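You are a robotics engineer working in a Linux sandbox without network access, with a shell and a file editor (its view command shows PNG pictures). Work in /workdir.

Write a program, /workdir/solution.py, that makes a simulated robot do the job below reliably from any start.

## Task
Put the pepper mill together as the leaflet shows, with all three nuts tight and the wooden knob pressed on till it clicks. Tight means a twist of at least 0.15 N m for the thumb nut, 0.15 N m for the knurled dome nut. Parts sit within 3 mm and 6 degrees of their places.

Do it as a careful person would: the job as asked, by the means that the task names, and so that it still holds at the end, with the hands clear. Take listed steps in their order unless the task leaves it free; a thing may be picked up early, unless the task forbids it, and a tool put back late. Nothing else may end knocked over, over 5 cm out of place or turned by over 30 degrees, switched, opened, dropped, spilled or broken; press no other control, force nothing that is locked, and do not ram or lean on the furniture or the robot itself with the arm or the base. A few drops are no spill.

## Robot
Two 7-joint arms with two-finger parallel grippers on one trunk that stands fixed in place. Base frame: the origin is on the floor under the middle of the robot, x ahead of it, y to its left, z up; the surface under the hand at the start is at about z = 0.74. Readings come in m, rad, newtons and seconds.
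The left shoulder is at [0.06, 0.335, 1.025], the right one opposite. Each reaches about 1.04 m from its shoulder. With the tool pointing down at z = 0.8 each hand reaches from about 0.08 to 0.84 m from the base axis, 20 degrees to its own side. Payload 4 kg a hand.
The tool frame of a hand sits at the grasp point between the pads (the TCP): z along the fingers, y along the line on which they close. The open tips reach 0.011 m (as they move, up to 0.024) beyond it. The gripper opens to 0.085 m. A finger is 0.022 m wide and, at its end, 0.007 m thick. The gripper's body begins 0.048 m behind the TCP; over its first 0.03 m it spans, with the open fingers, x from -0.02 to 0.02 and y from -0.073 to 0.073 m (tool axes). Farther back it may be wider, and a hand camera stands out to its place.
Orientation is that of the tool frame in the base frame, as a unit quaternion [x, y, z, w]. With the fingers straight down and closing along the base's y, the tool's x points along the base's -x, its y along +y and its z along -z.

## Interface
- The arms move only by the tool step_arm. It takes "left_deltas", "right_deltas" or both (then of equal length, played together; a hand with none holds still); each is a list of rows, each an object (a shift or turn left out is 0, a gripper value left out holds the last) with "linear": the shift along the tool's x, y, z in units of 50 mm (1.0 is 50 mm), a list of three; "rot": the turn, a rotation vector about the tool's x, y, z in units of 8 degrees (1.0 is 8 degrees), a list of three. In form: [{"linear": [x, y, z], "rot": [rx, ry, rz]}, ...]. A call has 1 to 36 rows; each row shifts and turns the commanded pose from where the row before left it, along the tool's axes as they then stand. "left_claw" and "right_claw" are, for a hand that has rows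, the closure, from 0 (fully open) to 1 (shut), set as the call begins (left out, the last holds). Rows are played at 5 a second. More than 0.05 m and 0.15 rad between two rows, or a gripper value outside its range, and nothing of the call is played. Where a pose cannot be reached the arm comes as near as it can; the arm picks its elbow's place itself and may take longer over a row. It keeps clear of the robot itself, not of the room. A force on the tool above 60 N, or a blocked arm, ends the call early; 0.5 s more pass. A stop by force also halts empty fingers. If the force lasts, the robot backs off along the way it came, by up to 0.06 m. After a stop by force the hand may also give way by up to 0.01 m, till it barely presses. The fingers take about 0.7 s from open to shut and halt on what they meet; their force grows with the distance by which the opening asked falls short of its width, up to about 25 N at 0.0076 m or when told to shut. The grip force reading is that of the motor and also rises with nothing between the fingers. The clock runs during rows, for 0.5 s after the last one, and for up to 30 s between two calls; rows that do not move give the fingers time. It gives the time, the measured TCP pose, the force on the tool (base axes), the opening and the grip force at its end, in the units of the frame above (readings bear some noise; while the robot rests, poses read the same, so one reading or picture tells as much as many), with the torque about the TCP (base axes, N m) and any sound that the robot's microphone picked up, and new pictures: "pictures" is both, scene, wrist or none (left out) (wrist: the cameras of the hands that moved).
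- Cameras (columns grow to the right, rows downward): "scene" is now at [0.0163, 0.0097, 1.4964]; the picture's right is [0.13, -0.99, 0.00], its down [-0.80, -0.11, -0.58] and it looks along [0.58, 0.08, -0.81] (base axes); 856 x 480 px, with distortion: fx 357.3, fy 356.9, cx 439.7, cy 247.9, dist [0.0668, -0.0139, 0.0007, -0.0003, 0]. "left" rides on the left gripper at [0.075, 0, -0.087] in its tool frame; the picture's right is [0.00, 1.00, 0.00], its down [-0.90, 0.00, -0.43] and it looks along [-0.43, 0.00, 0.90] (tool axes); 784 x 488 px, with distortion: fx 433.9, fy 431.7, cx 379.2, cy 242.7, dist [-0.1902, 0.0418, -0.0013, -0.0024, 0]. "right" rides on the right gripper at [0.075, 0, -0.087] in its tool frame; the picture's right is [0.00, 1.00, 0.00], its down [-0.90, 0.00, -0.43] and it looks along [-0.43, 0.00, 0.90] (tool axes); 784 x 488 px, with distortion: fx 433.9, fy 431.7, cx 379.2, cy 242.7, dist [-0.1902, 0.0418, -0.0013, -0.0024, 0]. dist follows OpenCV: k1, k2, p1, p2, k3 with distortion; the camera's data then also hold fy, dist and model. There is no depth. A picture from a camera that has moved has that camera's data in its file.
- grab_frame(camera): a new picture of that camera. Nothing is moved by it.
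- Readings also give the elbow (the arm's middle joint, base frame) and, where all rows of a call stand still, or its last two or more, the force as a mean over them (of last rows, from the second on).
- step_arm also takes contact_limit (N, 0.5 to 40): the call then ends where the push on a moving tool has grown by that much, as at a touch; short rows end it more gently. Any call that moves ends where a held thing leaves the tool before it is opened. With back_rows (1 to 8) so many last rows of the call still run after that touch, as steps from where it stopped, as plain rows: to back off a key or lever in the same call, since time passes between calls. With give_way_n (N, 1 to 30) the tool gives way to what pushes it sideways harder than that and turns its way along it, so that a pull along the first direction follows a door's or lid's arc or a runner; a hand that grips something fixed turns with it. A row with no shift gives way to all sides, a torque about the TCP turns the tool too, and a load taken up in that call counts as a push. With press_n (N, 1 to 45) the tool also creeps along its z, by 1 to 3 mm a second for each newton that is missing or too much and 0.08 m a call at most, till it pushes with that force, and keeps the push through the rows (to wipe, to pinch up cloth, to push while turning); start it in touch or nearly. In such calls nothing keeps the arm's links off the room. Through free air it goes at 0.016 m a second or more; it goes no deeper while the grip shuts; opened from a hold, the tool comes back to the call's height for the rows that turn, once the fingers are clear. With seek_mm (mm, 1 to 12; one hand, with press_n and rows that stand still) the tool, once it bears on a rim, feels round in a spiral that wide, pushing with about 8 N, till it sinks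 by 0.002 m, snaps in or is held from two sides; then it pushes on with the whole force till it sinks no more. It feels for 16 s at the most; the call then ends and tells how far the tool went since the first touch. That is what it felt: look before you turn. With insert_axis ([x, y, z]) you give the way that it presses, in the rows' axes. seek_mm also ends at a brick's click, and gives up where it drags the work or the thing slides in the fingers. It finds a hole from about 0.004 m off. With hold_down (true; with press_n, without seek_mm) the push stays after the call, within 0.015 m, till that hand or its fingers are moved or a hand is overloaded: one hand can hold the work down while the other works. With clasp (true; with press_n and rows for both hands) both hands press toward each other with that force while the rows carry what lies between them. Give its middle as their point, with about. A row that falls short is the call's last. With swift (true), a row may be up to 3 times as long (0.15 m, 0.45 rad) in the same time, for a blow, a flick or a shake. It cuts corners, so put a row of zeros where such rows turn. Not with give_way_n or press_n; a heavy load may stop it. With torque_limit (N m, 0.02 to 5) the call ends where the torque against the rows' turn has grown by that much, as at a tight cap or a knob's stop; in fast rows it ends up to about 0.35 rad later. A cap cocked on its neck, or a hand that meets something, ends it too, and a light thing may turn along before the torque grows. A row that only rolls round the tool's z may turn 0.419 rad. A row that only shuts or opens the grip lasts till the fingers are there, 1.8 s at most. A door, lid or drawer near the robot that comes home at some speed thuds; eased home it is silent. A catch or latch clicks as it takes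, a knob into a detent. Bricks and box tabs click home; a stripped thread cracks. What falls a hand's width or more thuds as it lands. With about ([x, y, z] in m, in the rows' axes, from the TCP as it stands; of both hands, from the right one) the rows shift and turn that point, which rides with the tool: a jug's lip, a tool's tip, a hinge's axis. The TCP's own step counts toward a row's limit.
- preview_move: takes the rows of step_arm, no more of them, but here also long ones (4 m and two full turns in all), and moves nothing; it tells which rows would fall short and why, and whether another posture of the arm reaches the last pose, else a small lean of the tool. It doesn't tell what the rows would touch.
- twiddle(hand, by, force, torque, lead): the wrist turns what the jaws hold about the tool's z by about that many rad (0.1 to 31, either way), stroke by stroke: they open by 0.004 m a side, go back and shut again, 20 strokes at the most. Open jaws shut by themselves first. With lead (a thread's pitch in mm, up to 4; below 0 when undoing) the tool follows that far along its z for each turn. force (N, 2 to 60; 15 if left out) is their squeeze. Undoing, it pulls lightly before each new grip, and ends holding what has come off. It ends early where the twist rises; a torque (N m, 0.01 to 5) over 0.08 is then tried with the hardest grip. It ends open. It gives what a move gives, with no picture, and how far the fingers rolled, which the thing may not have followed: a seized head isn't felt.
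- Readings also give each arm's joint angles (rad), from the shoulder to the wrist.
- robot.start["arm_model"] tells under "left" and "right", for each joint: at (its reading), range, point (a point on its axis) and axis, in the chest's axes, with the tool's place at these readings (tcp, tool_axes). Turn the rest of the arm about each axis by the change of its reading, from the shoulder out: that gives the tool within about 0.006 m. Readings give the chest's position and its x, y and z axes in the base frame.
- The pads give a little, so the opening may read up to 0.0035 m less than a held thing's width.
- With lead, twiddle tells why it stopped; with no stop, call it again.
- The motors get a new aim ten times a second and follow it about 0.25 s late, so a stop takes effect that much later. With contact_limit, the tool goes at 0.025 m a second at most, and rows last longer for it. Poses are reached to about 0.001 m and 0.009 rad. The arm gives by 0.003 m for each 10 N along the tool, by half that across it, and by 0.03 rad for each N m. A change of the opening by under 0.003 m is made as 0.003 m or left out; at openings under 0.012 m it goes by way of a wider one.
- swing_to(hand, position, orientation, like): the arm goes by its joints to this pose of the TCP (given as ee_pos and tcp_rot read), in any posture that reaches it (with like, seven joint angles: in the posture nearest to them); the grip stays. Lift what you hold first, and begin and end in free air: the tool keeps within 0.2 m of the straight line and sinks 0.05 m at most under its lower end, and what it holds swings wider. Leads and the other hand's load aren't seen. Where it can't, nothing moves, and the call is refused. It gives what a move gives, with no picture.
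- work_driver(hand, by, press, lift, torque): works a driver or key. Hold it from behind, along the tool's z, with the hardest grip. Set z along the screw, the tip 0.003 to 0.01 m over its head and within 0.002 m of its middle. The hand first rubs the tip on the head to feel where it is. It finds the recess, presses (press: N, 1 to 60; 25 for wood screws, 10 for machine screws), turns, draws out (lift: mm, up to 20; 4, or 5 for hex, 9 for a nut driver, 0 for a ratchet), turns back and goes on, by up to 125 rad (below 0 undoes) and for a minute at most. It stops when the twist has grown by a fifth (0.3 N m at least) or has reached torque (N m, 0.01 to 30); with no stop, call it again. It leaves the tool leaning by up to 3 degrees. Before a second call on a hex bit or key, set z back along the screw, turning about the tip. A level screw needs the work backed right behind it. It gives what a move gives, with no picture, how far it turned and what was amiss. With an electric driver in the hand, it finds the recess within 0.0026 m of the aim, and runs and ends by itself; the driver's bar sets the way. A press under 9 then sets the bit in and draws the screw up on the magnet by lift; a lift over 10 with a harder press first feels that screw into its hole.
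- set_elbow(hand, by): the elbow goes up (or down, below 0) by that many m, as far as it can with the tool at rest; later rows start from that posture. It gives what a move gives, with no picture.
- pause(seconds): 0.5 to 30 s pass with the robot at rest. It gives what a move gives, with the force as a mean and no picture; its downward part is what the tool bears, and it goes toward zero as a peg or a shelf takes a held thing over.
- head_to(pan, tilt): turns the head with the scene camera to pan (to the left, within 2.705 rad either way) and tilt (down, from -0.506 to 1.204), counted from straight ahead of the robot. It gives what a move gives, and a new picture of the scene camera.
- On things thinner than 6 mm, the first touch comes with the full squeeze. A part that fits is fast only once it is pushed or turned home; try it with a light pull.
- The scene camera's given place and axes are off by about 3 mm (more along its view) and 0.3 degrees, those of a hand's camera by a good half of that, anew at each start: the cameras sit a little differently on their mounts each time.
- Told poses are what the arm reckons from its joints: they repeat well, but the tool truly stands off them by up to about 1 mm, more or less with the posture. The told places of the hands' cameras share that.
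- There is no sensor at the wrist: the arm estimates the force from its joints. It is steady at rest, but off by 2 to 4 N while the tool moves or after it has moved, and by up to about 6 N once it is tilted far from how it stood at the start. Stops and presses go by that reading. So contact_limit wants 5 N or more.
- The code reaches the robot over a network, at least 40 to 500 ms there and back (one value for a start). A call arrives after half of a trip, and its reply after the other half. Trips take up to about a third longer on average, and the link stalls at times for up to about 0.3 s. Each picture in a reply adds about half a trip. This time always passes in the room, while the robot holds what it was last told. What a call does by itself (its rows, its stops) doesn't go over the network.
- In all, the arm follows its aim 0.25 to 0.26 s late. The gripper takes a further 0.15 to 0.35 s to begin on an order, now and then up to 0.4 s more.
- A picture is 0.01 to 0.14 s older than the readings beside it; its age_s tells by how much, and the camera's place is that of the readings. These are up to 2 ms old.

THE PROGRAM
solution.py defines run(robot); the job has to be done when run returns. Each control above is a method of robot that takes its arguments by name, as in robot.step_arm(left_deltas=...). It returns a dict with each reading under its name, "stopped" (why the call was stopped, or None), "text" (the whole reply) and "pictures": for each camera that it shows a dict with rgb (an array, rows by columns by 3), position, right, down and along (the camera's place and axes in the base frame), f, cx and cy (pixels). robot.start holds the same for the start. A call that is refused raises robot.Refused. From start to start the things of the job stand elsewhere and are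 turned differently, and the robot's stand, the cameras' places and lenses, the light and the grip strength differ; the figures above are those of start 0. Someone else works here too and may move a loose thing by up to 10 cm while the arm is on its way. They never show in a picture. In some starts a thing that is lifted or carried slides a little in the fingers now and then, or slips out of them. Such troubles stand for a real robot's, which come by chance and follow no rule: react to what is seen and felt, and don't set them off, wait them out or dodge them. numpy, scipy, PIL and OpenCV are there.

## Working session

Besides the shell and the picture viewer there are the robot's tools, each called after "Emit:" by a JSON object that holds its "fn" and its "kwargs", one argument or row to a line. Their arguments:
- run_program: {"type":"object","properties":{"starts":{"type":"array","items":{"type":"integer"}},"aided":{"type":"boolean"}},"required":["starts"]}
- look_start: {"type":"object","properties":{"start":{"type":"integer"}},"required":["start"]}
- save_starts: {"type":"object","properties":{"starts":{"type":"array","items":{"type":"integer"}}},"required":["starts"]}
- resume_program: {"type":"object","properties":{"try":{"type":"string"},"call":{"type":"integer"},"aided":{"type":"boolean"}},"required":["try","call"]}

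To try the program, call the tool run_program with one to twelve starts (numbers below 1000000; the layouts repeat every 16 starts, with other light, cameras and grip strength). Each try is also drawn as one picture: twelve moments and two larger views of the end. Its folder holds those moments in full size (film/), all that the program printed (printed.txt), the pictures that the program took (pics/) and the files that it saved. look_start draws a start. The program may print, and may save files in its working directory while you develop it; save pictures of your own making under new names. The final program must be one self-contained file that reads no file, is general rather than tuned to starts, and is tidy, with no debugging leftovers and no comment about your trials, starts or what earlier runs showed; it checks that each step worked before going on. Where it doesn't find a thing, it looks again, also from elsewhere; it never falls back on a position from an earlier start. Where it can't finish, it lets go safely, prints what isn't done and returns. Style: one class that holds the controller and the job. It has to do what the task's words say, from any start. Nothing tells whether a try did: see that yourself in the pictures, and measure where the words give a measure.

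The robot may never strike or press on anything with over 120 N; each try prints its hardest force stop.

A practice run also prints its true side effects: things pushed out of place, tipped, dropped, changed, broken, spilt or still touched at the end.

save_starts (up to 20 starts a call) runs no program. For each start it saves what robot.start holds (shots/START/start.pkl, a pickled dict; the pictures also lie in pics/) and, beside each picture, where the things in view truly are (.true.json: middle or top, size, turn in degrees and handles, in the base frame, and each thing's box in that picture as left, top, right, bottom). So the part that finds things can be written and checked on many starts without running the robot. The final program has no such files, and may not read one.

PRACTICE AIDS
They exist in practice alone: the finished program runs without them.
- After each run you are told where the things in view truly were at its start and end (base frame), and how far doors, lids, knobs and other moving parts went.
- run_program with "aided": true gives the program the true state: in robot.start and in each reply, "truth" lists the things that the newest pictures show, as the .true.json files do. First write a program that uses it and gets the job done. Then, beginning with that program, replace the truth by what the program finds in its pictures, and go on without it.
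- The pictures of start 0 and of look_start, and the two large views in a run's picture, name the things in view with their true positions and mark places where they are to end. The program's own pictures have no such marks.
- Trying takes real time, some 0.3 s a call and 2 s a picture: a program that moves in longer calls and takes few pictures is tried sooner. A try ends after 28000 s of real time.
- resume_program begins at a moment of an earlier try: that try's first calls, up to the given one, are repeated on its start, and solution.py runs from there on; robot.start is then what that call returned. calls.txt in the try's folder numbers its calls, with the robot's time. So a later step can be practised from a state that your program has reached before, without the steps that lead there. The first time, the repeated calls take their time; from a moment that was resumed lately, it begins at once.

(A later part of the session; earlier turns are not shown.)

```bash
cd /workdir; cat src/m_job.py
```

```text
    # ------------------------------------------------------------ fitting the parts

    def watch(self, hand, spot, beside):
        """Brings the hand's camera to see a spot of the mill, clear of the other hand at the poses beside.

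        It looks past the posts and slantwise to the other hand's fingers, from elsewhere at each attempt.
        """
        gap, target = self.gap(OTHER[hand]), carry(self.case, (*spot[:2], np.clip(spot[2] + 40, 0, 135)))
        ground = self.ground(extra=[carry(T, gripper_points(round(gap + SPARE))[:, :3]) + 50 * Z for T in beside])
        screens = [*self.screens(mill=False), (gripper(gap), beside[0])]
        probes = carry(self.case, spot + grid((8, 8, 4), 4))
        options = np.array(list(product((240, 280, 330), range(-80, 81, 10), (48, 62, 72))))
        yaws = options[:, 1] - 90 * SIDE[hand]
        poses = np.array([eye_pose(target, distance, yaw, tilt) for (distance, _, tilt), yaw in zip(options, yaws)])
        sights = np.array([heading(yaw) for yaw in yaws])
        costs = self.effort(hand, poses) + abs(options - (240, 0, 62)) @ (1 / 100, 1 / 400, 1 / 40)
        costs += 100 * (intrusion(ground, gripper_points(OPEN), poses)[:, -1] > 0)
        costs += 6 * np.maximum(0, 0.5 - abs(sights @ self.case[:3, 1]))
        costs += 3 * abs(abs(sights @ beside[0][:3, 1]) - (0.65, 0.45, 0.8)[self.attempt % 3])
        costs += [4 * hidden(screens, probes, carry(T, CAMERA)) for T in poses]
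        self.say("watch", hand, options[costs.argmin()], costs.min(), abs(sights[costs.argmin()] @ np.c_[self.case[:3, 1], beside[0][:3, 1]]))  #D
        self.travel({hand: poses[costs.argmin()]}, {hand: OPEN}, exact=False)
        self.watcher = None

    def gauge(self, hand, name):
        """Measures with both cameras where the case stands and how the step's part sits, held or fitted.

        Returns the part's pose in the case's frame.
        """
        own, watcher = (self.look(each, self.screens(mill=False)) for each in (hand, OTHER[hand]))
        case, tool, held = levelled(self.case, TABLE), self.tool(hand), self.held
        fresh = self.watcher is None or not np.allclose(self.watcher[0], watcher.told, atol=0.5)
        if not fresh:
            watcher.T = self.watcher[1] @ inverse(self.watcher[0]) @ watcher.told
        guides = ("crank", "shaft") if held and SHAFT_TIP in STEPS[name].ledges else ("crank",)
        names = [other for other in self.fitted if other in guides or other == name]
        if "shaft" in guides:
            self.fitted["shaft"] = in_bearing(self.fitted["shaft"])
        things = [(mill_shape(tuple(other for other in self.fitted if other not in names)), case, shift(z=50), "case")]
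        for other in names:
            things.append((SHAPES[STEPS[other].kind], case @ self.fitted[other], shift(y=50 * (other == "drawer")),
                           other if other in FREEDOMS else "resting"))
        if held:
            self.check_grip()
            T = squeezed(held.pinch, held.T)
            things.append((SHAPES[held.part.kind], tool @ T, inverse(T) @ shift(z=18), "taken" if fresh else "held"))
        poses, supports = gauged(own, watcher, things, fresh)
        self.trace_gauge(name, [own, watcher], things, poses, supports, names)  #D
        self.case_lost = supports[0] < 0.3
        if self.case_lost:
            raise RuntimeError("the case is no longer where it was")
        if supports[-1 if held else 1 + names.index(name)] < 0.22:
            raise RuntimeError(f"the {name} is not where it should be")
        self.case, self.watcher = poses[0], (watcher.told, watcher.T)
        self.fitted.update({other: inverse(self.case) @ T for other, T in zip(names, poses[1:])})
        if held:
            held.T = inverse(tool) @ poses[-1]
            return self.carried()
        return self.fitted[name]

    def carried(self):
        """The held part's pose in the case's frame."""
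        return inverse(self.case) @ self.tool(self.held.hand) @ self.held.T @ inverse(self.held.spin)

    def carrying(self, T):
        """The tool's pose that has the held part at the pose T in the case's frame."""
        return self.case @ T @ self.held.spin @ inverse(self.held.T)

    def track(self, name, z, ledge=None):
        """The part's pose in the case's frame at the height z on its way over a ledge."""
        seat = STEPS[name].seat
        if name == "knob":
            crank = self.fitted["crank"]
            return crank @ shift(CRANK_ARM, 0, z - STEPS["crank"].seat[2, 3])
        if ledge not in ON_SHAFT:
            return placed(seat, (*seat[:2, 3], z))
        shaft = self.fitted["shaft"]
        yaw = wrapped(bearing(shaft[:3, 0]), 90) if name == "crank" else 0
        return shift(*carry(shaft, Z * (ledge - shaft[2, 3]))[:2], z) @ turn(Z * yaw)

    def entry(self, name):
        """The pose in the case's frame from which the part is brought to its seat."""
        if name == "drawer":
            return DRAWER_OUT
        top = PIN_TOP if "crank" in self.fitted else SHAFT_TIP if "shaft" in self.fitted else POST_TOP
        return placed(STEPS[name].seat, (*STEPS[name].seat[:2, 3], top + 14))

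    def sits(self, name, T):
        """Whether the pose in the case's frame is on the part's track, and far enough along it."""
        step = STEPS[name]
        if name == "drawer":
            return abs(T[0, 3]) < 12 and DRAWER_OUT[1, 3] + 25 < T[1, 3] < 0 and angle(T[:3, 1], Y) < 16
        aside = norm(T[:2, 3] - self.track(name, T[2, 3])[:2, 3])
        return aside < 4.5 and step.seat[2, 3] - 6 < T[2, 3] < step.deep and angle(T[:3, 2], Z) < 14

    def fetch(self, name):
        """Takes the step's part in a grip that suits its seat, by way of the table where there is none."""
        kind = STEPS[name].kind
        ends = (DRAWER_OUT, DRAWER_HALF_IN) if name == "drawer" else (STEPS[name].seat, self.entry(name))
        for _ in range(4):
            part, views = self.find(kind)
            if self.sits(name, inverse(self.case) @ part.T):
                self.forget(part)
                self.fitted[name] = inverse(self.case) @ part.T
                return
            goal, other_end = self.case @ ends
            choice = self.plan(part, spun(kind, goal), (other_end - goal)[:3, 3])
            if choice:
                self.take(part, views, choice)
                self.held.spin = inverse(goal) @ choice.goal
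                return
            self.relay(part, views)
        raise RuntimeError(f"no grip on the {name} suits its seat")

    def clear_lane(self):
        """Moves aside the parts that lie in the drawer's way."""
        def in_the_way(part):
            return in_lane(self.case, carry(part.T, SHAPES[part.kind].skin[:, 0]), 12).any()

        for part in [part for part in self.loose if part.kind != "drawer" and in_the_way(part)]:
            views = self.inspect(part)
            if views and in_the_way(part):
                self.relay(part, views)

    def slide_in(self):
        """Slides the held drawer half way in; where it shoves the case along, it is tried a little aside."""
        hand, probes, stops = self.held.hand, list(DRAWER_PROBES), list(DRAWER_STOPS)

        def slide(y, pace, rise=0):
            x, z = probes[0]
            self.steer(hand, self.carrying(shift(x, y, DRAWER_OUT[2, 3] + z + rise)), pace, 7)

        slide(DRAWER_OUT[1, 3], 5, 2)
        y = self.gauge(hand, "drawer")[1, 3]
        while stops:
            for goal in (y, y + 1.5, stops[0]):
                slide(goal, 3)
            y = self.gauge(hand, "drawer")[1, 3]
            if y > stops[0] - 2.5:
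                stops.pop(0)
            elif y > DRAWER_STOPS[1] - 2.5:
                return
            else:
                y -= 6
                probes.pop(0)
                if not probes:
                    raise RuntimeError("the drawer did not go in")

    def pass_ledge(self, name, ledge):
        """Lowers the held part past a ledge; where it catches, it is lifted and tried a little aside."""
        hand, step = self.held.hand, STEPS[name]
        probes = PROBES[:8] + TWISTS if (name, ledge) == ("crank", SQUARE_TOP) else PROBES
        for tries, (x, y, yaw) in enumerate(probes):
            def lower(z, pace, aside=shift(x, y) @ turn(Z * yaw)):
                return self.steer(hand, self.carrying(self.track(name, z, ledge) @ aside), pace)

            if tries or ledge not in (SQUARE_TOP, SQUARE_FOOT):
                lower(ledge + 6.5, 5)
                if tries < 2 or tries % 3 == 0:
                    self.gauge(hand, name)
                lower(ledge + 4.5, 3)
            lower(ledge + 2.2, 3)
            lower(ledge - 5.5, 1.2)
            self.check_grip()
            z = self.carried()[2, 3]
            self.say("ledge", name, ledge, "try", tries, self.carried()[:3, 3], self.track(name, z, ledge)[:2, 3])  #D
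            if z < ledge - 2.3:
                if yaw:
                    self.fitted["shaft"] = self.fitted["shaft"] @ turn(Z * yaw)
                return
            if z > ledge + 6 and tries:
                break
        raise RuntimeError(f"the {step.kind} caught on its way down")

    def lower(self, name):
        """Lowers the held part until it bears on its seat, or on the thread or pin above that."""
        hand, step = self.held.hand, STEPS[name]
        for ledge in step.ledges:
            self.pass_ledge(name, ledge)
        for _ in range(3):
            for z, pace in ((step.seat[2, 3] + 4, 3), (step.seat[2, 3] - 3, 1.2)):
                if self.carried()[2, 3] > z + 1:
                    here = self.carried()
                    self.steer(hand, self.carrying(placed(here, (*here[:2, 3], z))), pace)
            self.check_grip()
            if self.sits(name, self.carried()) or self.sits(name, self.gauge(hand, name)):
                return
        raise RuntimeError(f"the {name} did not come down to its seat")

    def swing_crank(self, hand, yaw):
        """Turns the crank, by what the hand holds of it, from this yaw to the case's right."""
        if abs(yaw) > 0.7:
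            arc = np.linspace(0, -yaw, 2 + int(abs(yaw) / 3))[1:]
            self.play({hand: [about(self.case, turn(Z * a)) @ self.aim[hand] for a in arc]}, contact_limit=10)
            self.fitted.update({name: turn(Z * -yaw) @ T for name, T in self.fitted.items() if name in MOVING})

    def press(self, hand, depth):
        """Presses the knob down by the depth, harder each time, until it clicks."""
        home = moved(self.tool(hand), -depth * Z)
        for force in (20, 28, 38):
            if not self.clicked:
                self.go(hand, moved(home, -Z * (1.5 + force / 3)), pace=0.8, contact_limit=force)
                self.say("press", force, (self.tool(hand) - home)[:3, 3], self.clicked)  #D

    def fit(self, name):
        """Brings the held part to its seat, lets go of it and checks that it stays there."""
        hand, step, part = self.held.hand, STEPS[name], self.held.part
        entry, self.clicked = self.entry(name), False
        self.bring(hand, self.carrying(moved(entry, 30 * Z * (name == "drawer"))))
        if name == "drawer":
            target, stations = (0, -68, 28), (DRAWER_OUT, DRAWER_HALF_IN)
        else:
            target = (*step.seat[:2, 3], step.ledges[0] + 4)
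            stations = (placed(entry, (*target[:2], target[2] + 4)), entry, step.seat)
        self.watch(OTHER[hand], target, [self.carrying(T) for T in stations])
        self.gauge(hand, name)
        try:
            if name == "drawer":
                self.slide_in()
            else:
                self.lower(name)
        except RuntimeError:
            back = (entry - self.carried())[:3, 3] * (Y if name == "drawer" else Z)
            self.go(hand, moved(self.aim[hand], self.case[:3, :3] @ back), pace=6)
            raise
        if name == "crank":
            self.swing_crank(hand, bearing(self.carried()[:3, 0]))
        if name == "knob":
            self.swing_crank(hand, bearing(self.carried()[:3, 3]))
            self.press(hand, self.carried()[2, 3] - step.seat[2, 3])
        self.fitted[name] = self.carried()
        self.fitted[name][2, 3] = max(self.fitted[name][2, 3], step.seat[2, 3])
        self.release()
        try:
            if not self.sits(name, self.gauge(hand, name)):
                raise RuntimeError(f"the {name} did not stay on its seat")
        except RuntimeError:
            part.T = self.case @ self.fitted.pop(name)
            self.loose.append(part)
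            raise

    # ------------------------------------------------------------ pushing home and tightening

    def upright_over(self, point, hands=HANDS, yaws=range(0, 360, 15)):
        """The hand and the turn (in the case's frame) with which an upright tool stands best at a point of the mill."""
        turns = np.array([pointing_down(yaw) for yaw in yaws])
        poses = self.case @ pose(point) @ turns
        costs = np.array([self.effort(hand, poses) + self.handiness(hand, poses)
                          + abs(poses[0, 1, 3] - self.shoulder[hand][1]) / 1000 for hand in hands])
        row, column = np.unravel_index(costs.argmin(), costs.shape)
        return hands[row], turns[column]

    def push_drawer(self, name):
        """Pushes the drawer home by its knob, with the side of the shut fingers."""
        home = STEPS[name].seat[1, 3]
        hand, R = self.upright_over((0, home - 60, 60), yaws=(90, 270))

        def before(y, rise=0):
            return self.case @ placed(R, (0, y - 30.5, 35 + rise))

        self.bring(hand, before(self.fitted[name][1, 3] - 10, 45), 0)
        self.watch(OTHER[hand], (0, -68, 28), [before(-115), before(home)])
        further = 0
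        for _ in range(4):
            y = self.gauge(hand, name)[1, 3]
            if y > home - 2:
                self.go(hand, before(y - 12, 60))
                return
            further += home - y if y > home - 10 else 0
            self.steer(hand, before(y - 10))
            self.steer(hand, before(home - 8), limit=8)
            self.steer(hand, before(home + min(further, 5)), 2, 8)
            self.fitted[name] = placed(STEPS[name].seat, (0, carry(inverse(self.case), self.tool(hand)[:3, 3])[1] + 30.5, 8))
            self.go(hand, before(self.fitted[name][1, 3] - 14, 5))
        raise RuntimeError("the drawer did not go home")

    def hold_crank(self, hand, name):
        """Takes the crank by its pin and holds it level, so that the shaft cannot turn."""
        def pin(crank):
            return carry(self.case @ crank, (CRANK_ARM, 0, 22.5))

        def grip(R):
            return placed(R, pin(self.fitted["crank"]) - (tip_reach(6) - 6) * R[:3, 2])

        options = np.array(list(product(range(135, 226, 15), (55, 65, 75))))
        poses = np.array([grip(self.case @ pointing_down(*option)) for option in options])
        costs = self.effort(hand, poses) + crowding(self.ground(), gripper_points(26), poses)
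        R = poses[(costs + abs(options - (180, 65)) @ (1 / 100, 1 / 50)).argmin()]
        self.travel({hand: grip(R) @ shift(z=-45)}, {hand: 26})
        self.gauge(OTHER[hand], name)
        for back in (15, 0):
            self.steer(hand, grip(R) @ shift(z=-back), limit=8)
        self.set_fingers(hand, 0)
        self.say("pin", self.gap(hand), pin(STEPS["crank"].seat) - pin(self.fitted["crank"]))  #D
        if not self.holds(hand, 6):
            raise RuntimeError("the fingers did not get the crank's pin")
        self.steer(hand, moved(self.tool(hand), pin(STEPS["crank"].seat) - pin(self.fitted["crank"])), 2)
        self.fitted["crank"] = STEPS["crank"].seat

    def tighten(self, name):
        """Screws a nut down until a second try meets the torque at once, and checks that it is down."""
        step, dome = STEPS[name], name == "dome nut"
        width = PINCHES[step.kind][0].width

        def grip(T, rise=0):
            return self.case @ placed(R, T[:3, 3] + Z * (3 + tip_reach(width) + rise))

        hand, R = self.upright_over(step.seat[:3, 3] + 45 * Z, HANDS[:1] if dome else HANDS)
        self.bring(hand, grip(self.fitted[name], 24), width + SPARE)
        if dome:
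            self.hold_crank(OTHER[hand], name)
        else:
            beside = [grip(self.fitted[name], 24) @ turn(Z * a) for a in range(0, 360, 30)]
            self.watch(OTHER[hand], step.seat[:3, 3] + 16 * Z, beside + [moved(T, -30 * Z) for T in beside])
        T = self.gauge(hand, name)
        centre = pose(carry(T, 7 * Z) - 7 * Z)
        for rise in (12, 5, 0):
            self.steer(hand, grip(centre, rise), 4, 8)
        for _ in range(8):
            reply = self.note(self.robot.twiddle(hand=hand, by=31, force=15, torque=0.25, lead=1.0))
            self.aim[hand] = self.tool(hand)
            tight = "torque asked" in (reply["stopped"] or "") and abs(reply.get("fingers rolled", 0)) < 0.5
            if tight or "hold nothing" in reply["text"]:
                break
            low = grip(step.seat)[2, 3] - self.aim[hand][2, 3]
            if low > 0:
                self.go(hand, moved(self.aim[hand], low * Z))
        self.fitted[name] = step.seat
        self.let_go(hand, width, 28)
        T = self.gauge(hand, name)
        if dome:
            self.set_fingers(OTHER[hand], 26)
            self.go(OTHER[hand], self.aim[OTHER[hand]] @ shift(z=-45))
        if not tight or T[2, 3] > step.seat[2, 3] + 2.2:
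            raise RuntimeError(f"the {name} is not tight")

    def press_knob(self, name):
        """Presses on the knob's top with the shut fingers, unless it has clicked home already."""
        if self.clicked:
            return
        hand, R = self.upright_over(STEPS[name].seat[:3, 3] + 60 * Z)

        def over(rise):
            return self.case @ placed(R, carry(self.fitted[name], 34 * Z) + Z * (tip_reach(0) + rise))

        self.bring(hand, over(18), 0)
        self.watch(OTHER[hand], STEPS[name].seat[:3, 3] + 20 * Z, [over(18), over(-10)])
        depth = self.gauge(hand, name)[2, 3] - STEPS[name].seat[2, 3]
        for rise in (8, 2):
            self.steer(hand, over(rise))
        self.press(hand, depth + 2)
        self.go(hand, over(25))
        T = inverse(self.fitted["crank"]) @ self.gauge(hand, name)
        if not self.clicked and T[2, 3] > 9:
            raise RuntimeError("the knob did not click")

    # ------------------------------------------------------------ the job

    def assemble(self, name):
        """Does one step of the leaflet, going on from wherever an earlier attempt has left it."""
        if self.case is None:
            self.survey()
        if name not in self.fitted and not self.held:
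            if name == "drawer":
                self.clear_lane()
            self.fetch(name)
        if self.held:
            self.fit(name)
        finish = {"drawer": self.push_drawer, "nut": self.tighten, "dome": self.tighten, "knob": self.press_knob}
        if STEPS[name].kind in finish:
            finish[STEPS[name].kind](name)
        if name not in MOVING:
            self.fitted[name] = STEPS[name].seat

    def notice_loss(self):
        """Counts a part that has left the fingers among the loose ones again."""
        self.note(self.robot.pause(seconds=1))
        held = self.held
        if held and not self.holds(held.hand, held.pinch.width):
            held.part.T = resting(held.part.kind, self.tool(held.hand) @ held.T, TABLE)
            self.loose.append(held.part)
            self.held = None

    def clear_hands(self):
        """Puts back what is held and takes both hands away from the work."""
        if self.held:
            self.set_down(self.held.part.T)
        for hand in HANDS:
            if self.tool(hand)[2, 3] < TABLE + 230:
                if self.gap(hand) > 2 and self.state[hand + "_gripper_force"] > 6:
                    self.set_fingers(hand, self.gap(hand) + SPARE)
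                self.steer(hand, moved(self.aim[hand], 40 * way_out(self.aim[hand])), limit=15)
        self.park(*HANDS)

    def recover(self):
        """Gets ready for another attempt; a part that has failed thrice in one grip is taken anew."""
        self.notice_loss()
        if self.held:
            self.held.setbacks += 1
        if not self.held or self.held.setbacks >= 3:
            self.clear_hands()
        if self.case_lost:
            self.find_case()

    def persist(self, name):
        """Tries a step until it works or the attempts are used up; returns what went wrong last, or None."""
        trouble = None
        for attempt in range(ATTEMPTS):
            self.attempt = attempt
            try:
                if trouble:
                    self.recover()
                self.assemble(name)
                return None
            except (RuntimeError, self.robot.Refused) as error:
                trouble = error
                self.trace_trouble(name, error)  #D
        return trouble

    def build(self):
        for index, name in enumerate(STEPS):
            if name in self.finished: continue  #D
            self.checkpoint(name)  #D
            trouble = self.persist(name)
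            if trouble:
                print(f"Not done: {', '.join(list(STEPS)[index:])} ({trouble}).")
                break
            self.finished.append(name)  #D
        try:
            self.notice_loss()
            self.clear_hands()
        except (RuntimeError, self.robot.Refused) as error:
            print(f"The hands could not be taken clear ({error}).")
```

```bash
cd /workdir; cat src/k_control.py src/l_find.py
```

```text
# ---------------------------------------------------------------- the controller and the job

OPEN = 85.0
PARKED = {hand: placed(pointing_down(-70 * SIDE[hand]), (350, 500 * SIDE[hand], 1040)) for hand in HANDS}
FIELD = (620, 50), (360, 580)
RIVALS = {"nut": "bush", "bush": "nut"}
ATTEMPTS = 8


def best(entries):
    """Of (merit, ...) tuples, the one with the highest merit."""
    return max(entries, key=lambda entry: entry[0])


class MillBuilder:
    """Drives both arms and puts the pepper mill together. A step that fails raises RuntimeError."""

    def __init__(self, robot):
        self.robot = robot
        self.state = dict(robot.start)
        self.aim = {hand: self.tool(hand) for hand in HANDS}
        chest = np.array(robot.start["chest position"]) * 1000
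        self.shoulder = {hand: chest + np.array(robot.start["arm_model"][hand]["point"][1]) * 1000 for hand in HANDS}
        self.mount = {hand: np.eye(4) for hand in HANDS}  # how each camera truly sits
        self.tint = {}  # the table's hue in each camera
        self.surveys = 0
        self.case = None
        self.case_lost = False
        self.watcher = None  # the watching camera's last pose, as told and as measured
        self.fixtures = []  # (kind, pose) of what stays on the table
        self.clutter = np.zeros((0, 3))
        self.loose = []  # the parts that lie about, each with its kind and pose
        self.refuted = []  # sightings that a close look did not bear out
        self.held = None
        self.fitted = {}  # for each step's part, its pose in the case's frame
        self.clicked = False
        self.attempt = 0

    # ------------------------------------------------------------ readings

    def note(self, reply):
        self.state.update(reply)
        self.clicked |= any(sound in str(reply.get("heard")) for sound in ("click", "snap"))
        return reply

    def tool(self, hand):
        return pose(np.array(self.state[hand + "_ee_pos"]) * 1000,
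                    Rotation.from_quat(self.state[hand + "_tcp_rot"]).as_matrix())

    def gap(self, hand):
        return self.state[hand + "_finger_gap"] * 1000

    def holds(self, hand, width):
        return max(1.2, width - 4.5) < self.gap(hand) < width + 3.5 and self.state[hand + "_gripper_force"] > 6

    def free_hands(self):
        return [hand for hand in HANDS if not self.held or self.held.hand != hand]

    def look(self, hand, screens=()):
        """A new view from the hand's camera, in which the grippers and the screens hide things."""
        view = make_view(self.note(self.robot.grab_frame(camera=hand))["pictures"][hand], self.mount[hand])
        view.screens = [*((gripper(self.gap(each)), self.tool(each)) for each in HANDS), *screens]
        view.tool = self.tool(hand)
        view.n = self.robot.n  #D
        if hand in self.tint:
            balance(view, self.tint[hand])
        return view

    def calibrate(self, hand, views):
        """Finds how the hand's camera truly sits, from the finger pads in its pictures, and its tint."""
        pads, told = pad_edges(self.gap(hand)), inverse(views[0].tool) @ views[0].told
        own = [SimpleNamespace(**{**vars(view), "T": told, "screens": []}) for view in views]
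        sideways = grid((5, 5, 0), 0.2) @ told[:3, :3].T
        trials = [(sweep(own, pads, pose(depth * told[:3, 2]), sideways, 1, most=200), depth)
                  for depth in np.arange(-4, 4.1, 0.8)]
        _, scores, depth = best((scores.max(), scores, depth) for scores, depth in trials)
        tool = refine(own, pads, pose(depth * told[:3, 2] + sideways[scores.argmax()]),
                      (2, 2, 2, 0.15, 0.15, 0.15), (2, 1.5, 1.5))
        self.mount[hand] = inverse(told) @ inverse(tool) @ told
        tones = np.concatenate([table_tones(view) for view in views])
        self.tint[hand] = np.median(tones[tones[:, 1] > np.percentile(tones[:, 1], 45)], 0)[:2]
        self.say("calibrate", hand, support(own, pads, tool), self.mount[hand][:3, 3], self.tint[hand])  #D
        for view in views:
            view.T = view.told @ self.mount[hand]
            balance(view, self.tint[hand])

    # ------------------------------------------------------------ what stands where

    def mill(self):
        """The case and what is fitted to it, as (kind, pose) pairs."""
        if self.case is None:
            return []
        return [("case", self.case), *((STEPS[name].kind, self.case @ T) for name, T in self.fitted.items())]

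    def screens(self, mill=True):
        """The tall things, as (shape, pose) pairs."""
        tall = [(kind, T) for kind, T in self.fixtures if kind in ("leaflet", "holder")]
        return [(SHAPES[kind], T) for kind, T in tall + (self.mill() if mill else [])]

    def ground(self, without=None, extra=()):
        """The terrain of all known things but one, and of the extra sets of points."""
        things = [*self.fixtures, *self.mill(), *((part.kind, part.T) for part in self.loose if part is not without)]
        return terrain(np.concatenate([self.clutter, *extra, *(carry(T, SHAPES[kind].skin[:, 0]) for kind, T in things)]))

    def vacant(self, kind, T, parts):
        """Whether a thing of this kind can lie at T, given the parts that are known."""
        taken = [(other, P) for other, P in self.fixtures if other not in ("leaflet", "board")]
        taken += [("case", self.case), *((part.kind, part.T) for part in parts)]
        return not any(overlap(kind, T, *other) for other in taken)

    # ------------------------------------------------------------ moving

    def effort(self, hand, poses):
        """A cost for each pose: nothing where it is easy for the arm, and large where it is out of reach."""
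        stretch, bend, roll = posture(hand, self.shoulder[hand], poses)
        strain = np.max([0 * bend, (stretch - 670) / 52, (330 - stretch) / 60, (bend - 100) / 13, (35 - bend) / 20,
                         (abs(roll - 180) - 135) / 29], 0)
        return 2 * strain ** 2 + 100 * (strain > 0.92)

    def path(self, hand, goals, pace=48.0, turn_pace=8.5):
        """Poses a row apart through the goals; the hand rolls the way its wrist allows."""
        T, poses = self.aim[hand], []
        roll = 180 - np.degrees(self.state[hand + "_joint angles"][6])
        for goal in goals:
            (lean0, yaw0), (lean1, yaw1) = lean_and_yaw(T), lean_and_yaw(goal)
            short, ways = wrapped(yaw1 - yaw0), []
            far = abs(short) > 12 or norm(goal[:2, 3] - T[:2, 3]) > 100 or norm(lean1 - lean0) > 20
            for spin in (short, short - np.copysign(360, short))[:1 + far]:
                count = 1 + int(max(norm(goal[:3, 3] - T[:3, 3]) / pace, (abs(spin) + norm(lean1 - lean0)) / turn_pace))
                way = [placed(turn(lean0 + t * (lean1 - lean0)) @ pointing_down(yaw0 + t * spin),
                              T[:3, 3] + t * (goal[:3, 3] - T[:3, 3])) for t in np.arange(1, count + 1) / count]
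                end = np.unwrap([roll, *posture(hand, self.shoulder[hand], way)[2]], period=360)[-1]
                ways.append((-abs(end - 180), end, way))
            _, roll, way = best(ways)
            poses += way
            T = goal
        return poses

    def play(self, paths, openings=None, **options):
        """Runs the hands along their paths; returns the last reply."""
        length = max(map(len, paths.values()))
        for first in range(0, length, 36):
            orders, aims = {}, dict(self.aim)
            for hand, poses in paths.items():
                rows = orders[hand + "_deltas"] = []
                for i in range(first, min(length, first + 36)):
                    goal = poses[i] if i < len(poses) else aims[hand]
                    delta, aims[hand] = inverse(aims[hand]) @ goal, goal
                    rows.append({"linear": (delta[:3, 3] / 50).tolist(), "rot": (turn_vector(delta) / 8).tolist()})
                if openings and hand in openings:
                    orders[hand + "_claw"] = float(np.clip(1 - openings[hand] / OPEN, 0, 1))
            reply = self.note(self.robot.step_arm(**orders, **options))
            for hand in paths:
                self.aim[hand] = aims[hand] if not reply["stopped"] and self.is_at(hand, aims[hand]) else self.tool(hand)
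            if reply["stopped"]:
                break
        return reply

    def is_at(self, hand, T, slack=1.0):
        miss = inverse(T) @ self.tool(hand)
        return norm(miss[:3, 3]) < 5 * slack and norm(turn_vector(miss)) < 2.5 * slack

    def go(self, hand, *goals, pace=15.0, **options):
        return self.play({hand: self.path(hand, goals, pace)}, **options)

    def set_fingers(self, hand, opening):
        self.play({hand: [self.aim[hand]]}, {hand: opening})

    def steer(self, hand, goal, pace=5.0, limit=6.0):
        """Feels its way to the goal, aiming off by what the arm now misses its aim by."""
        aim, tool = self.aim[hand], self.tool(hand)
        goal = placed(aim @ inverse(tool) @ goal, goal[:3, 3] + np.clip(aim[:3, 3] - tool[:3, 3], -2, 2))
        return self.play({hand: self.path(hand, [goal], pace, 2.0)}, contact_limit=limit)

    def route(self, hand, goal, opening, ground):
        """A path on the straight way to the goal that rises over all things; a load is carried low and slowly."""
        body, loaded = gripper_points(round(opening)), hand not in self.free_hands()
        pace = 32 if loaded else 48
        way = np.array([self.aim[hand], *self.path(hand, [goal], 0.85 * pace)])
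        heights = way[:, 2, 3].copy()
        if loaded:
            s = SHAPES[self.held.part.kind]
            load = carry(self.held.T, s.skin[::9, 0])
            body = np.r_[body, np.c_[load, np.full(len(load), 3 + s.middle[2] / 2)]]
            heights[1:-1] = heights.min()
        needs = way[:, 2, 3] + intrusion(ground, body, way)[:, -1] + 16
        runs = np.linalg.norm(way[:, :2, 3] - way[0, :2, 3], axis=1)
        way[:, 2, 3] = arched(np.maximum(heights, needs), runs)
        return self.path(hand, [way[0], *way, way[-1], goal], pace)

    def travel(self, goals, openings=None, exact=True):
        """Takes the hands through free air to their goals."""
        ground = self.ground()
        widths = {hand: self.gap(hand) for hand in HANDS} | (openings or {})
        for _ in range(2):
            goals = {hand: goal for hand, goal in goals.items()
                     if not self.is_at(hand, goal) or abs(widths[hand] - self.gap(hand)) > 4}
            if not goals:
                return
            reply = self.play({hand: self.route(hand, goal, widths[hand], ground) for hand, goal in goals.items()},
                              openings)
            if reply["stopped"]:
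                raise RuntimeError(reply["stopped"])
            if not exact:
                return
        if not all(self.is_at(hand, goal, 2.0) for hand, goal in goals.items()):
            raise RuntimeError("an arm fell short of its goal")

    def park(self, *hands):
        self.travel({hand: PARKED[hand] for hand in hands}, exact=False)

    def bring(self, hand, goal, opening=None):
        """Takes one hand to its goal, with the other out of its way."""
        self.park(OTHER[hand])
        self.travel({hand: goal}, None if opening is None else {hand: opening})

    def let_go(self, hand, width, distance=40):
        """Opens the fingers round what they hold and draws them off it."""
        self.set_fingers(hand, width + SPARE)
        self.go(hand, moved(self.aim[hand], distance * way_out(self.aim[hand])), pace=10)

    # ------------------------------------------------------------ finding the parts

    def overview(self):
        """Views of the whole table from both hands; each time from a little elsewhere."""
        sway = 45 * heading(135 * self.surveys) * bool(self.surveys)
        self.surveys += 1
        views = {hand: [] for hand in HANDS}
        for x, tilt, order in ((400, 10, HANDS), (600, 18, HANDS[::-1]), (780, 32, HANDS)):
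            for inner in order:
                targets = {hand: sway + (x, 45 + SIDE[hand] * (140 if hand == inner else 380), TABLE) for hand in HANDS}
                goals = {hand: eye_pose(target, 370, bearing(target - self.shoulder[hand]) + 35 * SIDE[hand], tilt)
                         for hand, target in targets.items()}
                self.travel(goals, {hand: OPEN for hand in self.free_hands()}, exact=False)
                for hand in HANDS:
                    views[hand].append(self.look(hand))
        for hand in HANDS:
            if hand not in self.tint:
                self.calibrate(hand, views[hand])
        return views["left"] + views["right"]

    def chart(self, field):
        """Finds the case, the leaflet, the two boards and what is fixed on them."""
        score, case = search(field, "case", 2, 2)[0]
        self.say("survey case", score, case[:3, 3], bearing(case[:3, 0]))  #D
        if score < 0.2:
            raise RuntimeError("the case was not found")
        self.case = levelled(case, TABLE)
        boards = [levelled(T, TABLE) for _, T in search(field, "board", 2, 1)]
        corners = [(k, T) for k, board in enumerate(boards) for T in spun("board", board)]
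        _, shaft, k, board = best((*upright_shaft(field.views, T @ HOLDER_PLACE), k, T) for k, T in corners)
        bridge = search(field, "bridge", 2, 2)[0][1][:3, 3]
        ribbed = min(spun("board", boards[1 - k]), key=lambda T: norm(carry(T, 90 * Y) - bridge))
        self.fixtures = [("leaflet", search(field, "leaflet", 1, 2)[0][1]), ("board", board), ("board", ribbed),
                         ("holder", levelled(shaft, BOARD)), ("peg", board @ PEG_PLACE),
                         *(("rib", ribbed @ place) for place in RIB_PLACES)]

    def survey(self):
        """Looks over the whole table for the case and for all parts that are still loose."""
        views = self.overview()
        if self.case is None:
            self.chart(evidence(views, *FIELD))
        for view in views:
            view.screens += self.screens()
        wanted, sightings = [step.kind for name, step in STEPS.items() if name not in self.fitted], []
        if "shaft" in wanted:
            score, T = upright_shaft(views, dict(self.fixtures)["holder"])
            sightings.append((1.5 * score, "shaft", T))
        field = evidence(views, *FIELD)
        sightings += [(score, kind, T) for kind in dict.fromkeys(wanted)
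                      for score, T in search(field, kind, 3 + 2 * (kind in ("nut", "bush", "dome", "cone")), 3)]
        self.loose = []
        for score, kind, T in sorted(sightings, key=lambda sighting: -sighting[0]):
            refuted = any(part.kind == kind and overlap(kind, T, kind, part.T) for part in self.refuted)
            if kind in wanted and score > 0.1 and self.vacant(kind, T, self.loose):
                if not refuted or self.surveys % 3 == 0:
                    wanted.remove(kind)
                    self.loose.append(SimpleNamespace(kind=kind, T=T))
                    self.say("survey", kind, score, self.where(kind, T))  #D
        self.clutter = clutter(field, [*self.mill(), *((part.kind, part.T) for part in self.loose)])

    def study(self, target, distance, screens):
        """Two views of the target from different sides, by whichever free hand sees it best."""
        ground, probes, choices = self.ground(), target + grid((14, 14, 0), 14), []
        options = np.array(list(product((0, 50, 110), range(0, 360, 20), (12, 28, 42))))
        poses = np.array([eye_pose(target, distance + farther, yaw, tilt) for farther, yaw, tilt in options])
        eyes = np.array([carry(T, CAMERA) for T in poses])
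        costs = options[:, 0] / 60 + abs(options[:, 2] - 28) / 40
        costs += 100 * (intrusion(ground, gripper_points(OPEN), poses)[:, -1] > -10)
        costs += [6 * hidden(screens, probes, eye) for eye in eyes]
        sights = unit(eyes - target)
        alike = np.maximum(0, 38 - np.degrees(np.arccos(np.clip(sights @ sights.T, -1, 1)))) / 6
        for hand in self.free_hands():
            single = costs + self.effort(hand, poses) + abs(target[1] - self.shoulder[hand][1]) / 1000
            rolls = posture(hand, self.shoulder[hand], poses)[2]
            start = abs(rolls - 180 + np.degrees(self.state[hand + "_joint angles"][6]))
            pairs = single[:, None] + single + alike + (start[:, None] + abs(rolls[:, None] - rolls)) / 400
            choices.append((-pairs.min(), hand, np.unravel_index(pairs.argmin(), pairs.shape)))
        _, hand, pair = best(choices)
        self.park(OTHER[hand])
        views = []
        for k in pair:
            self.travel({hand: poses[k]}, {hand: OPEN}, exact=False)
            views.append(self.look(hand, screens))
        return views

    def match(self, views, part):
        """The part's pose in close views, where it was or within reach of there; None if it is not seen."""
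        kind, others = part.kind, [other for other in self.loose if other is not part]
        field = evidence(views, carry(part.T, SHAPES[kind].middle), (130, 130))
        score, T = settled(views, kind, part.T)
        sightings = [(score * (1.5 if kind == "shaft" else 1.1), T)]
        sightings += [(score, T) for score, T in search(field, kind, 3, 3) if self.vacant(kind, T, others)]
        self.say("match", kind, *(f"{score:.2f} {self.where(kind, T)} |" for score, T in sightings[:3]))  #D
        for score, T in sorted(sightings, key=lambda sighting: -sighting[0]):
            rival = settled(views, RIVALS[kind], T)[0] if kind in RIVALS else 0
            self.say("rival", rival) if rival else None  #D
            if score > max(0.25, rival):
                return T
        return None

    def inspect(self, part):
        """Looks at the part closely, following it if it has been moved; returns the views if it is found."""
        s, farther = SHAPES[part.kind], 0
        for _ in range(4):
            middle = carry(part.T, s.middle)
            views = self.study(middle, 170 + 0.55 * np.ptp(s.skin[:, 0], axis=0).max() + farther, self.screens())
            T = self.match(views, part)
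            if T is None and farther:
                break
            if T is not None:
                part.T = max(T, resting(part.kind, T, TABLE), key=lambda P: P[2, 3])
                if not farther and norm(carry(T, s.middle) - middle) < 35:
                    self.recheck(views, [other for other in self.loose if other is not part], middle)
                    return views
            farther = 130 if T is None else 0
        return None

    def recheck(self, views, parts, centre):
        """Improves the poses of those parts that lie near the centre of close views."""
        for part in parts:
            if norm(carry(part.T, SHAPES[part.kind].middle) - centre) < 110 and part.kind != "shaft":
                score, T = settled(views, part.kind, part.T)
                if score > 0.4:
                    part.T = T

    def find(self, kind):
        """A loose part of this kind, and close views of it."""
        for looked in range(3):
            if looked:
                self.survey()
            for part in [part for part in self.loose if part.kind == kind]:
                views = self.inspect(part)
                if views:
                    return part, views
                self.refuted.append(part)
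                self.forget(part)
        raise RuntimeError(f"the {kind} was not found")

    def forget(self, part):
        self.loose = [other for other in self.loose if other is not part]

    def find_case(self):
        """Looks for the case round where it stood, if need be again from farther off."""
        middle, mill = carry(self.case, 70 * Z), mill_shape(tuple(self.fitted))
        for distance in (330, 400):
            views = self.study(middle, distance + 10 * self.attempt, self.screens(mill=False))
            starts = [self.case, *(T for _, T in search(evidence(views, middle, (150, 150)), "case", 2, 2))]
            fits = [refine(views, mill, T, (5, 5, 2, 0.05, 0.05, 8), WIDE) for T in starts]
            score, T = best((support(views, mill, T), T) for T in fits)
            self.say("find case", score, T[:3, 3] - self.case[:3, 3])  #D
            if score > 0.33:
                self.case, self.case_lost = levelled(T, TABLE), False
                return
        raise RuntimeError("the case was not found")

    # ------------------------------------------------------------ picking up and setting down

    def handiness(self, hand, poses):
        """A cost for tool poses at the mill: the other hand's camera should see in between the fingers."""
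        return 0.6 * (poses[:, :3, 1] @ self.case[:3, 0]) ** 2 + 0.12 * (1 - SIDE[hand] * poses[:, 1, 0])

    def plan(self, part, goals, stroke):
        """The easiest way to take the part to one of the goals and to move it by the stroke from there."""
        kind, ground = part.kind, self.ground(part)
        starts = spun(kind, part.T)
        if kind in REVERSIBLE:
            starts = np.r_[starts, spun(kind, flipped(kind, part.T))]

        def costs(poses, offset, body):
            both = np.array([poses, poses])
            both[1, :, :3, 3] += offset
            lean = np.degrees(np.arccos(np.clip(-poses[:, 2, 2], -1, 1)))
            cost = np.array([self.effort(hand, both).max(0) for hand in HANDS]) + (lean / 55) ** 2 + 100 * (lean > 95)
            possible = cost.min(0) < 40
            if possible.any():
                cost[:, possible] += crowding(ground, body, poses[possible])
            return cost

        choice = SimpleNamespace(cost=20.0, hand=None)
        for grip in grips(kind):
            if grip.cost >= choice.cost:
                break
            body, ends = fingers(grip.pinch.width), goals @ grip.squared
            here = costs(starts @ grip.T, 40 * Z, body)
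            if grip.cost + here.min() >= choice.cost:
                continue
            there = costs(ends, stroke, body) + [self.handiness(hand, ends) for hand in HANDS]
            for hand, first, second in zip(HANDS, here, there):
                total = grip.cost + first.min() + second.min() + abs(part.T[1, 3] - self.shoulder[hand][1]) / 1500
                if total < choice.cost:
                    choice = SimpleNamespace(cost=total, hand=hand, grip=grip.T, pinch=grip.pinch,
                                             start=starts[first.argmin()], goal=goals[second.argmin()])
        self.say("plan", kind, choice.hand, choice.cost, *([self.told(choice.start @ choice.grip), "grip", choice.grip[:3, 3], "goal", self.told(choice.goal @ choice.grip)] if choice.hand else []))  #D
        return choice if choice.hand else None

    def sight(self, part, views):
        """Improves the part's pose with one more view, which has to show it."""
        s = SHAPES[part.kind]
        spin = 2 if part.kind in PERIOD else 0.01
        before = part.T  #D
        part.T = refine(views, s, part.T, (2, 2, 1.5, 1, 1, spin), (6, 4, 2.5, 1.5))
        self.say("sight", part.kind, part.T[:3, 3] - before[:3, 3], *(support([view], s, part.T) for view in views))  #D
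        if support(views[-1:], s, part.T) < 0.15:
            raise RuntimeError(f"the {part.kind} is no longer where it was")

    def take(self, part, views, choice):
        """Picks the part up as planned."""
        hand, width, part.T = choice.hand, choice.pinch.width, choice.start

        def above(rise):
            return moved(part.T @ choice.grip, rise * way_out(part.T @ choice.grip))

        self.bring(hand, above(55), width + SPARE)
        views = [*views, self.look(hand, self.screens())]
        self.sight(part, views)
        for rise in (14, 0):
            stopped = self.steer(hand, above(rise), limit=8)["stopped"]
            if stopped and not self.is_at(hand, above(rise), 0.6):
                self.steer(hand, above(rise), limit=8)
                if not self.is_at(hand, above(rise), 0.6):
                    raise RuntimeError(f"the fingers met something on their way to the {part.kind}")
        self.sight(part, [views[-1], self.look(hand, self.screens())])
        T = squeezed(choice.pinch, inverse(self.tool(hand)) @ part.T)
        self.set_fingers(hand, 0)
        self.say("gripped", part.kind, self.gap(hand), T[:3, 3], inverse(choice.grip)[:3, 3])  #D
        if not self.holds(hand, width):
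            self.let_go(hand, max(width, self.gap(hand)))
            raise RuntimeError(f"the fingers did not get the {part.kind}")
        self.forget(part)
        self.held = SimpleNamespace(hand=hand, part=part, pinch=choice.pinch, T=T, spin=np.eye(4), setbacks=0)
        self.go(hand, moved(self.aim[hand], 40 * Z), pace=10)
        self.check_grip()

    def check_grip(self):
        if not self.holds(self.held.hand, self.held.pinch.width):
            raise RuntimeError(f"the {self.held.part.kind} slipped out of the fingers")

    def set_down(self, T):
        """Sets the held part down on the table at T."""
        hand, part = self.held.hand, self.held.part
        goal = T @ inverse(self.held.T)
        self.bring(hand, moved(goal, 45 * Z))
        for rise, pace in ((34, 5), (4, 4), (-6, 1.5)):
            self.steer(hand, moved(goal, rise * Z), pace)
        self.release()
        self.loose.append(part)

    def release(self):
        """Lets go of the held part where it is now."""
        held, self.held = self.held, None
        held.part.T = self.tool(held.hand) @ held.T
        self.let_go(held.hand, held.pinch.width)

    def free_spots(self, part):
        """The nearest few places on the bare table, out of the drawer's way, with room for part and fingers."""
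        need = np.ptp(SHAPES[part.kind].skin[:, 0], axis=0).max() / 2 + 35
        room = TILE * cv2.distanceTransform(np.uint8(self.ground(part)[..., 0] <= TABLE), cv2.DIST_L2, 3)
        spots = grid((160, 400, 0), 40) + (480, 40, TABLE)
        spots = spots[(room[tiles(spots)] > need) & ~in_lane(self.case, spots, need)]
        remoteness = np.linalg.norm(spots - part.T[:3, 3], axis=1) + abs(spots[:, 0] - 480)
        return spots[np.argsort(remoteness)[:4]]

    def relay(self, part, views):
        """Moves the part to a free spot: upright if a grip allows that, else on its side, else as it lies."""
        kind, spots = part.kind, self.free_spots(part)
        if not len(spots):
            raise RuntimeError(f"there is no room to set the {kind} down")
        for tilt in (*PUT_DOWN.get(kind, (0,)), angle(part.T[:3, 2], Z)):
            lying = resting(kind, turn(Y * tilt) @ pose(-SHAPES[kind].middle), 4)
            yaws = range(90, 271, 30) if tilt > 30 else range(0, 360, 30)
            goals = np.array([pose(spot) @ turn(Z * yaw) @ lying for spot in spots for yaw in yaws])
            choice = self.plan(part, goals, 45 * Z)
            if choice:
                self.take(part, views, choice)
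                self.set_down(choice.goal)
                return
        raise RuntimeError(f"no grip on the {kind} is within reach")
```

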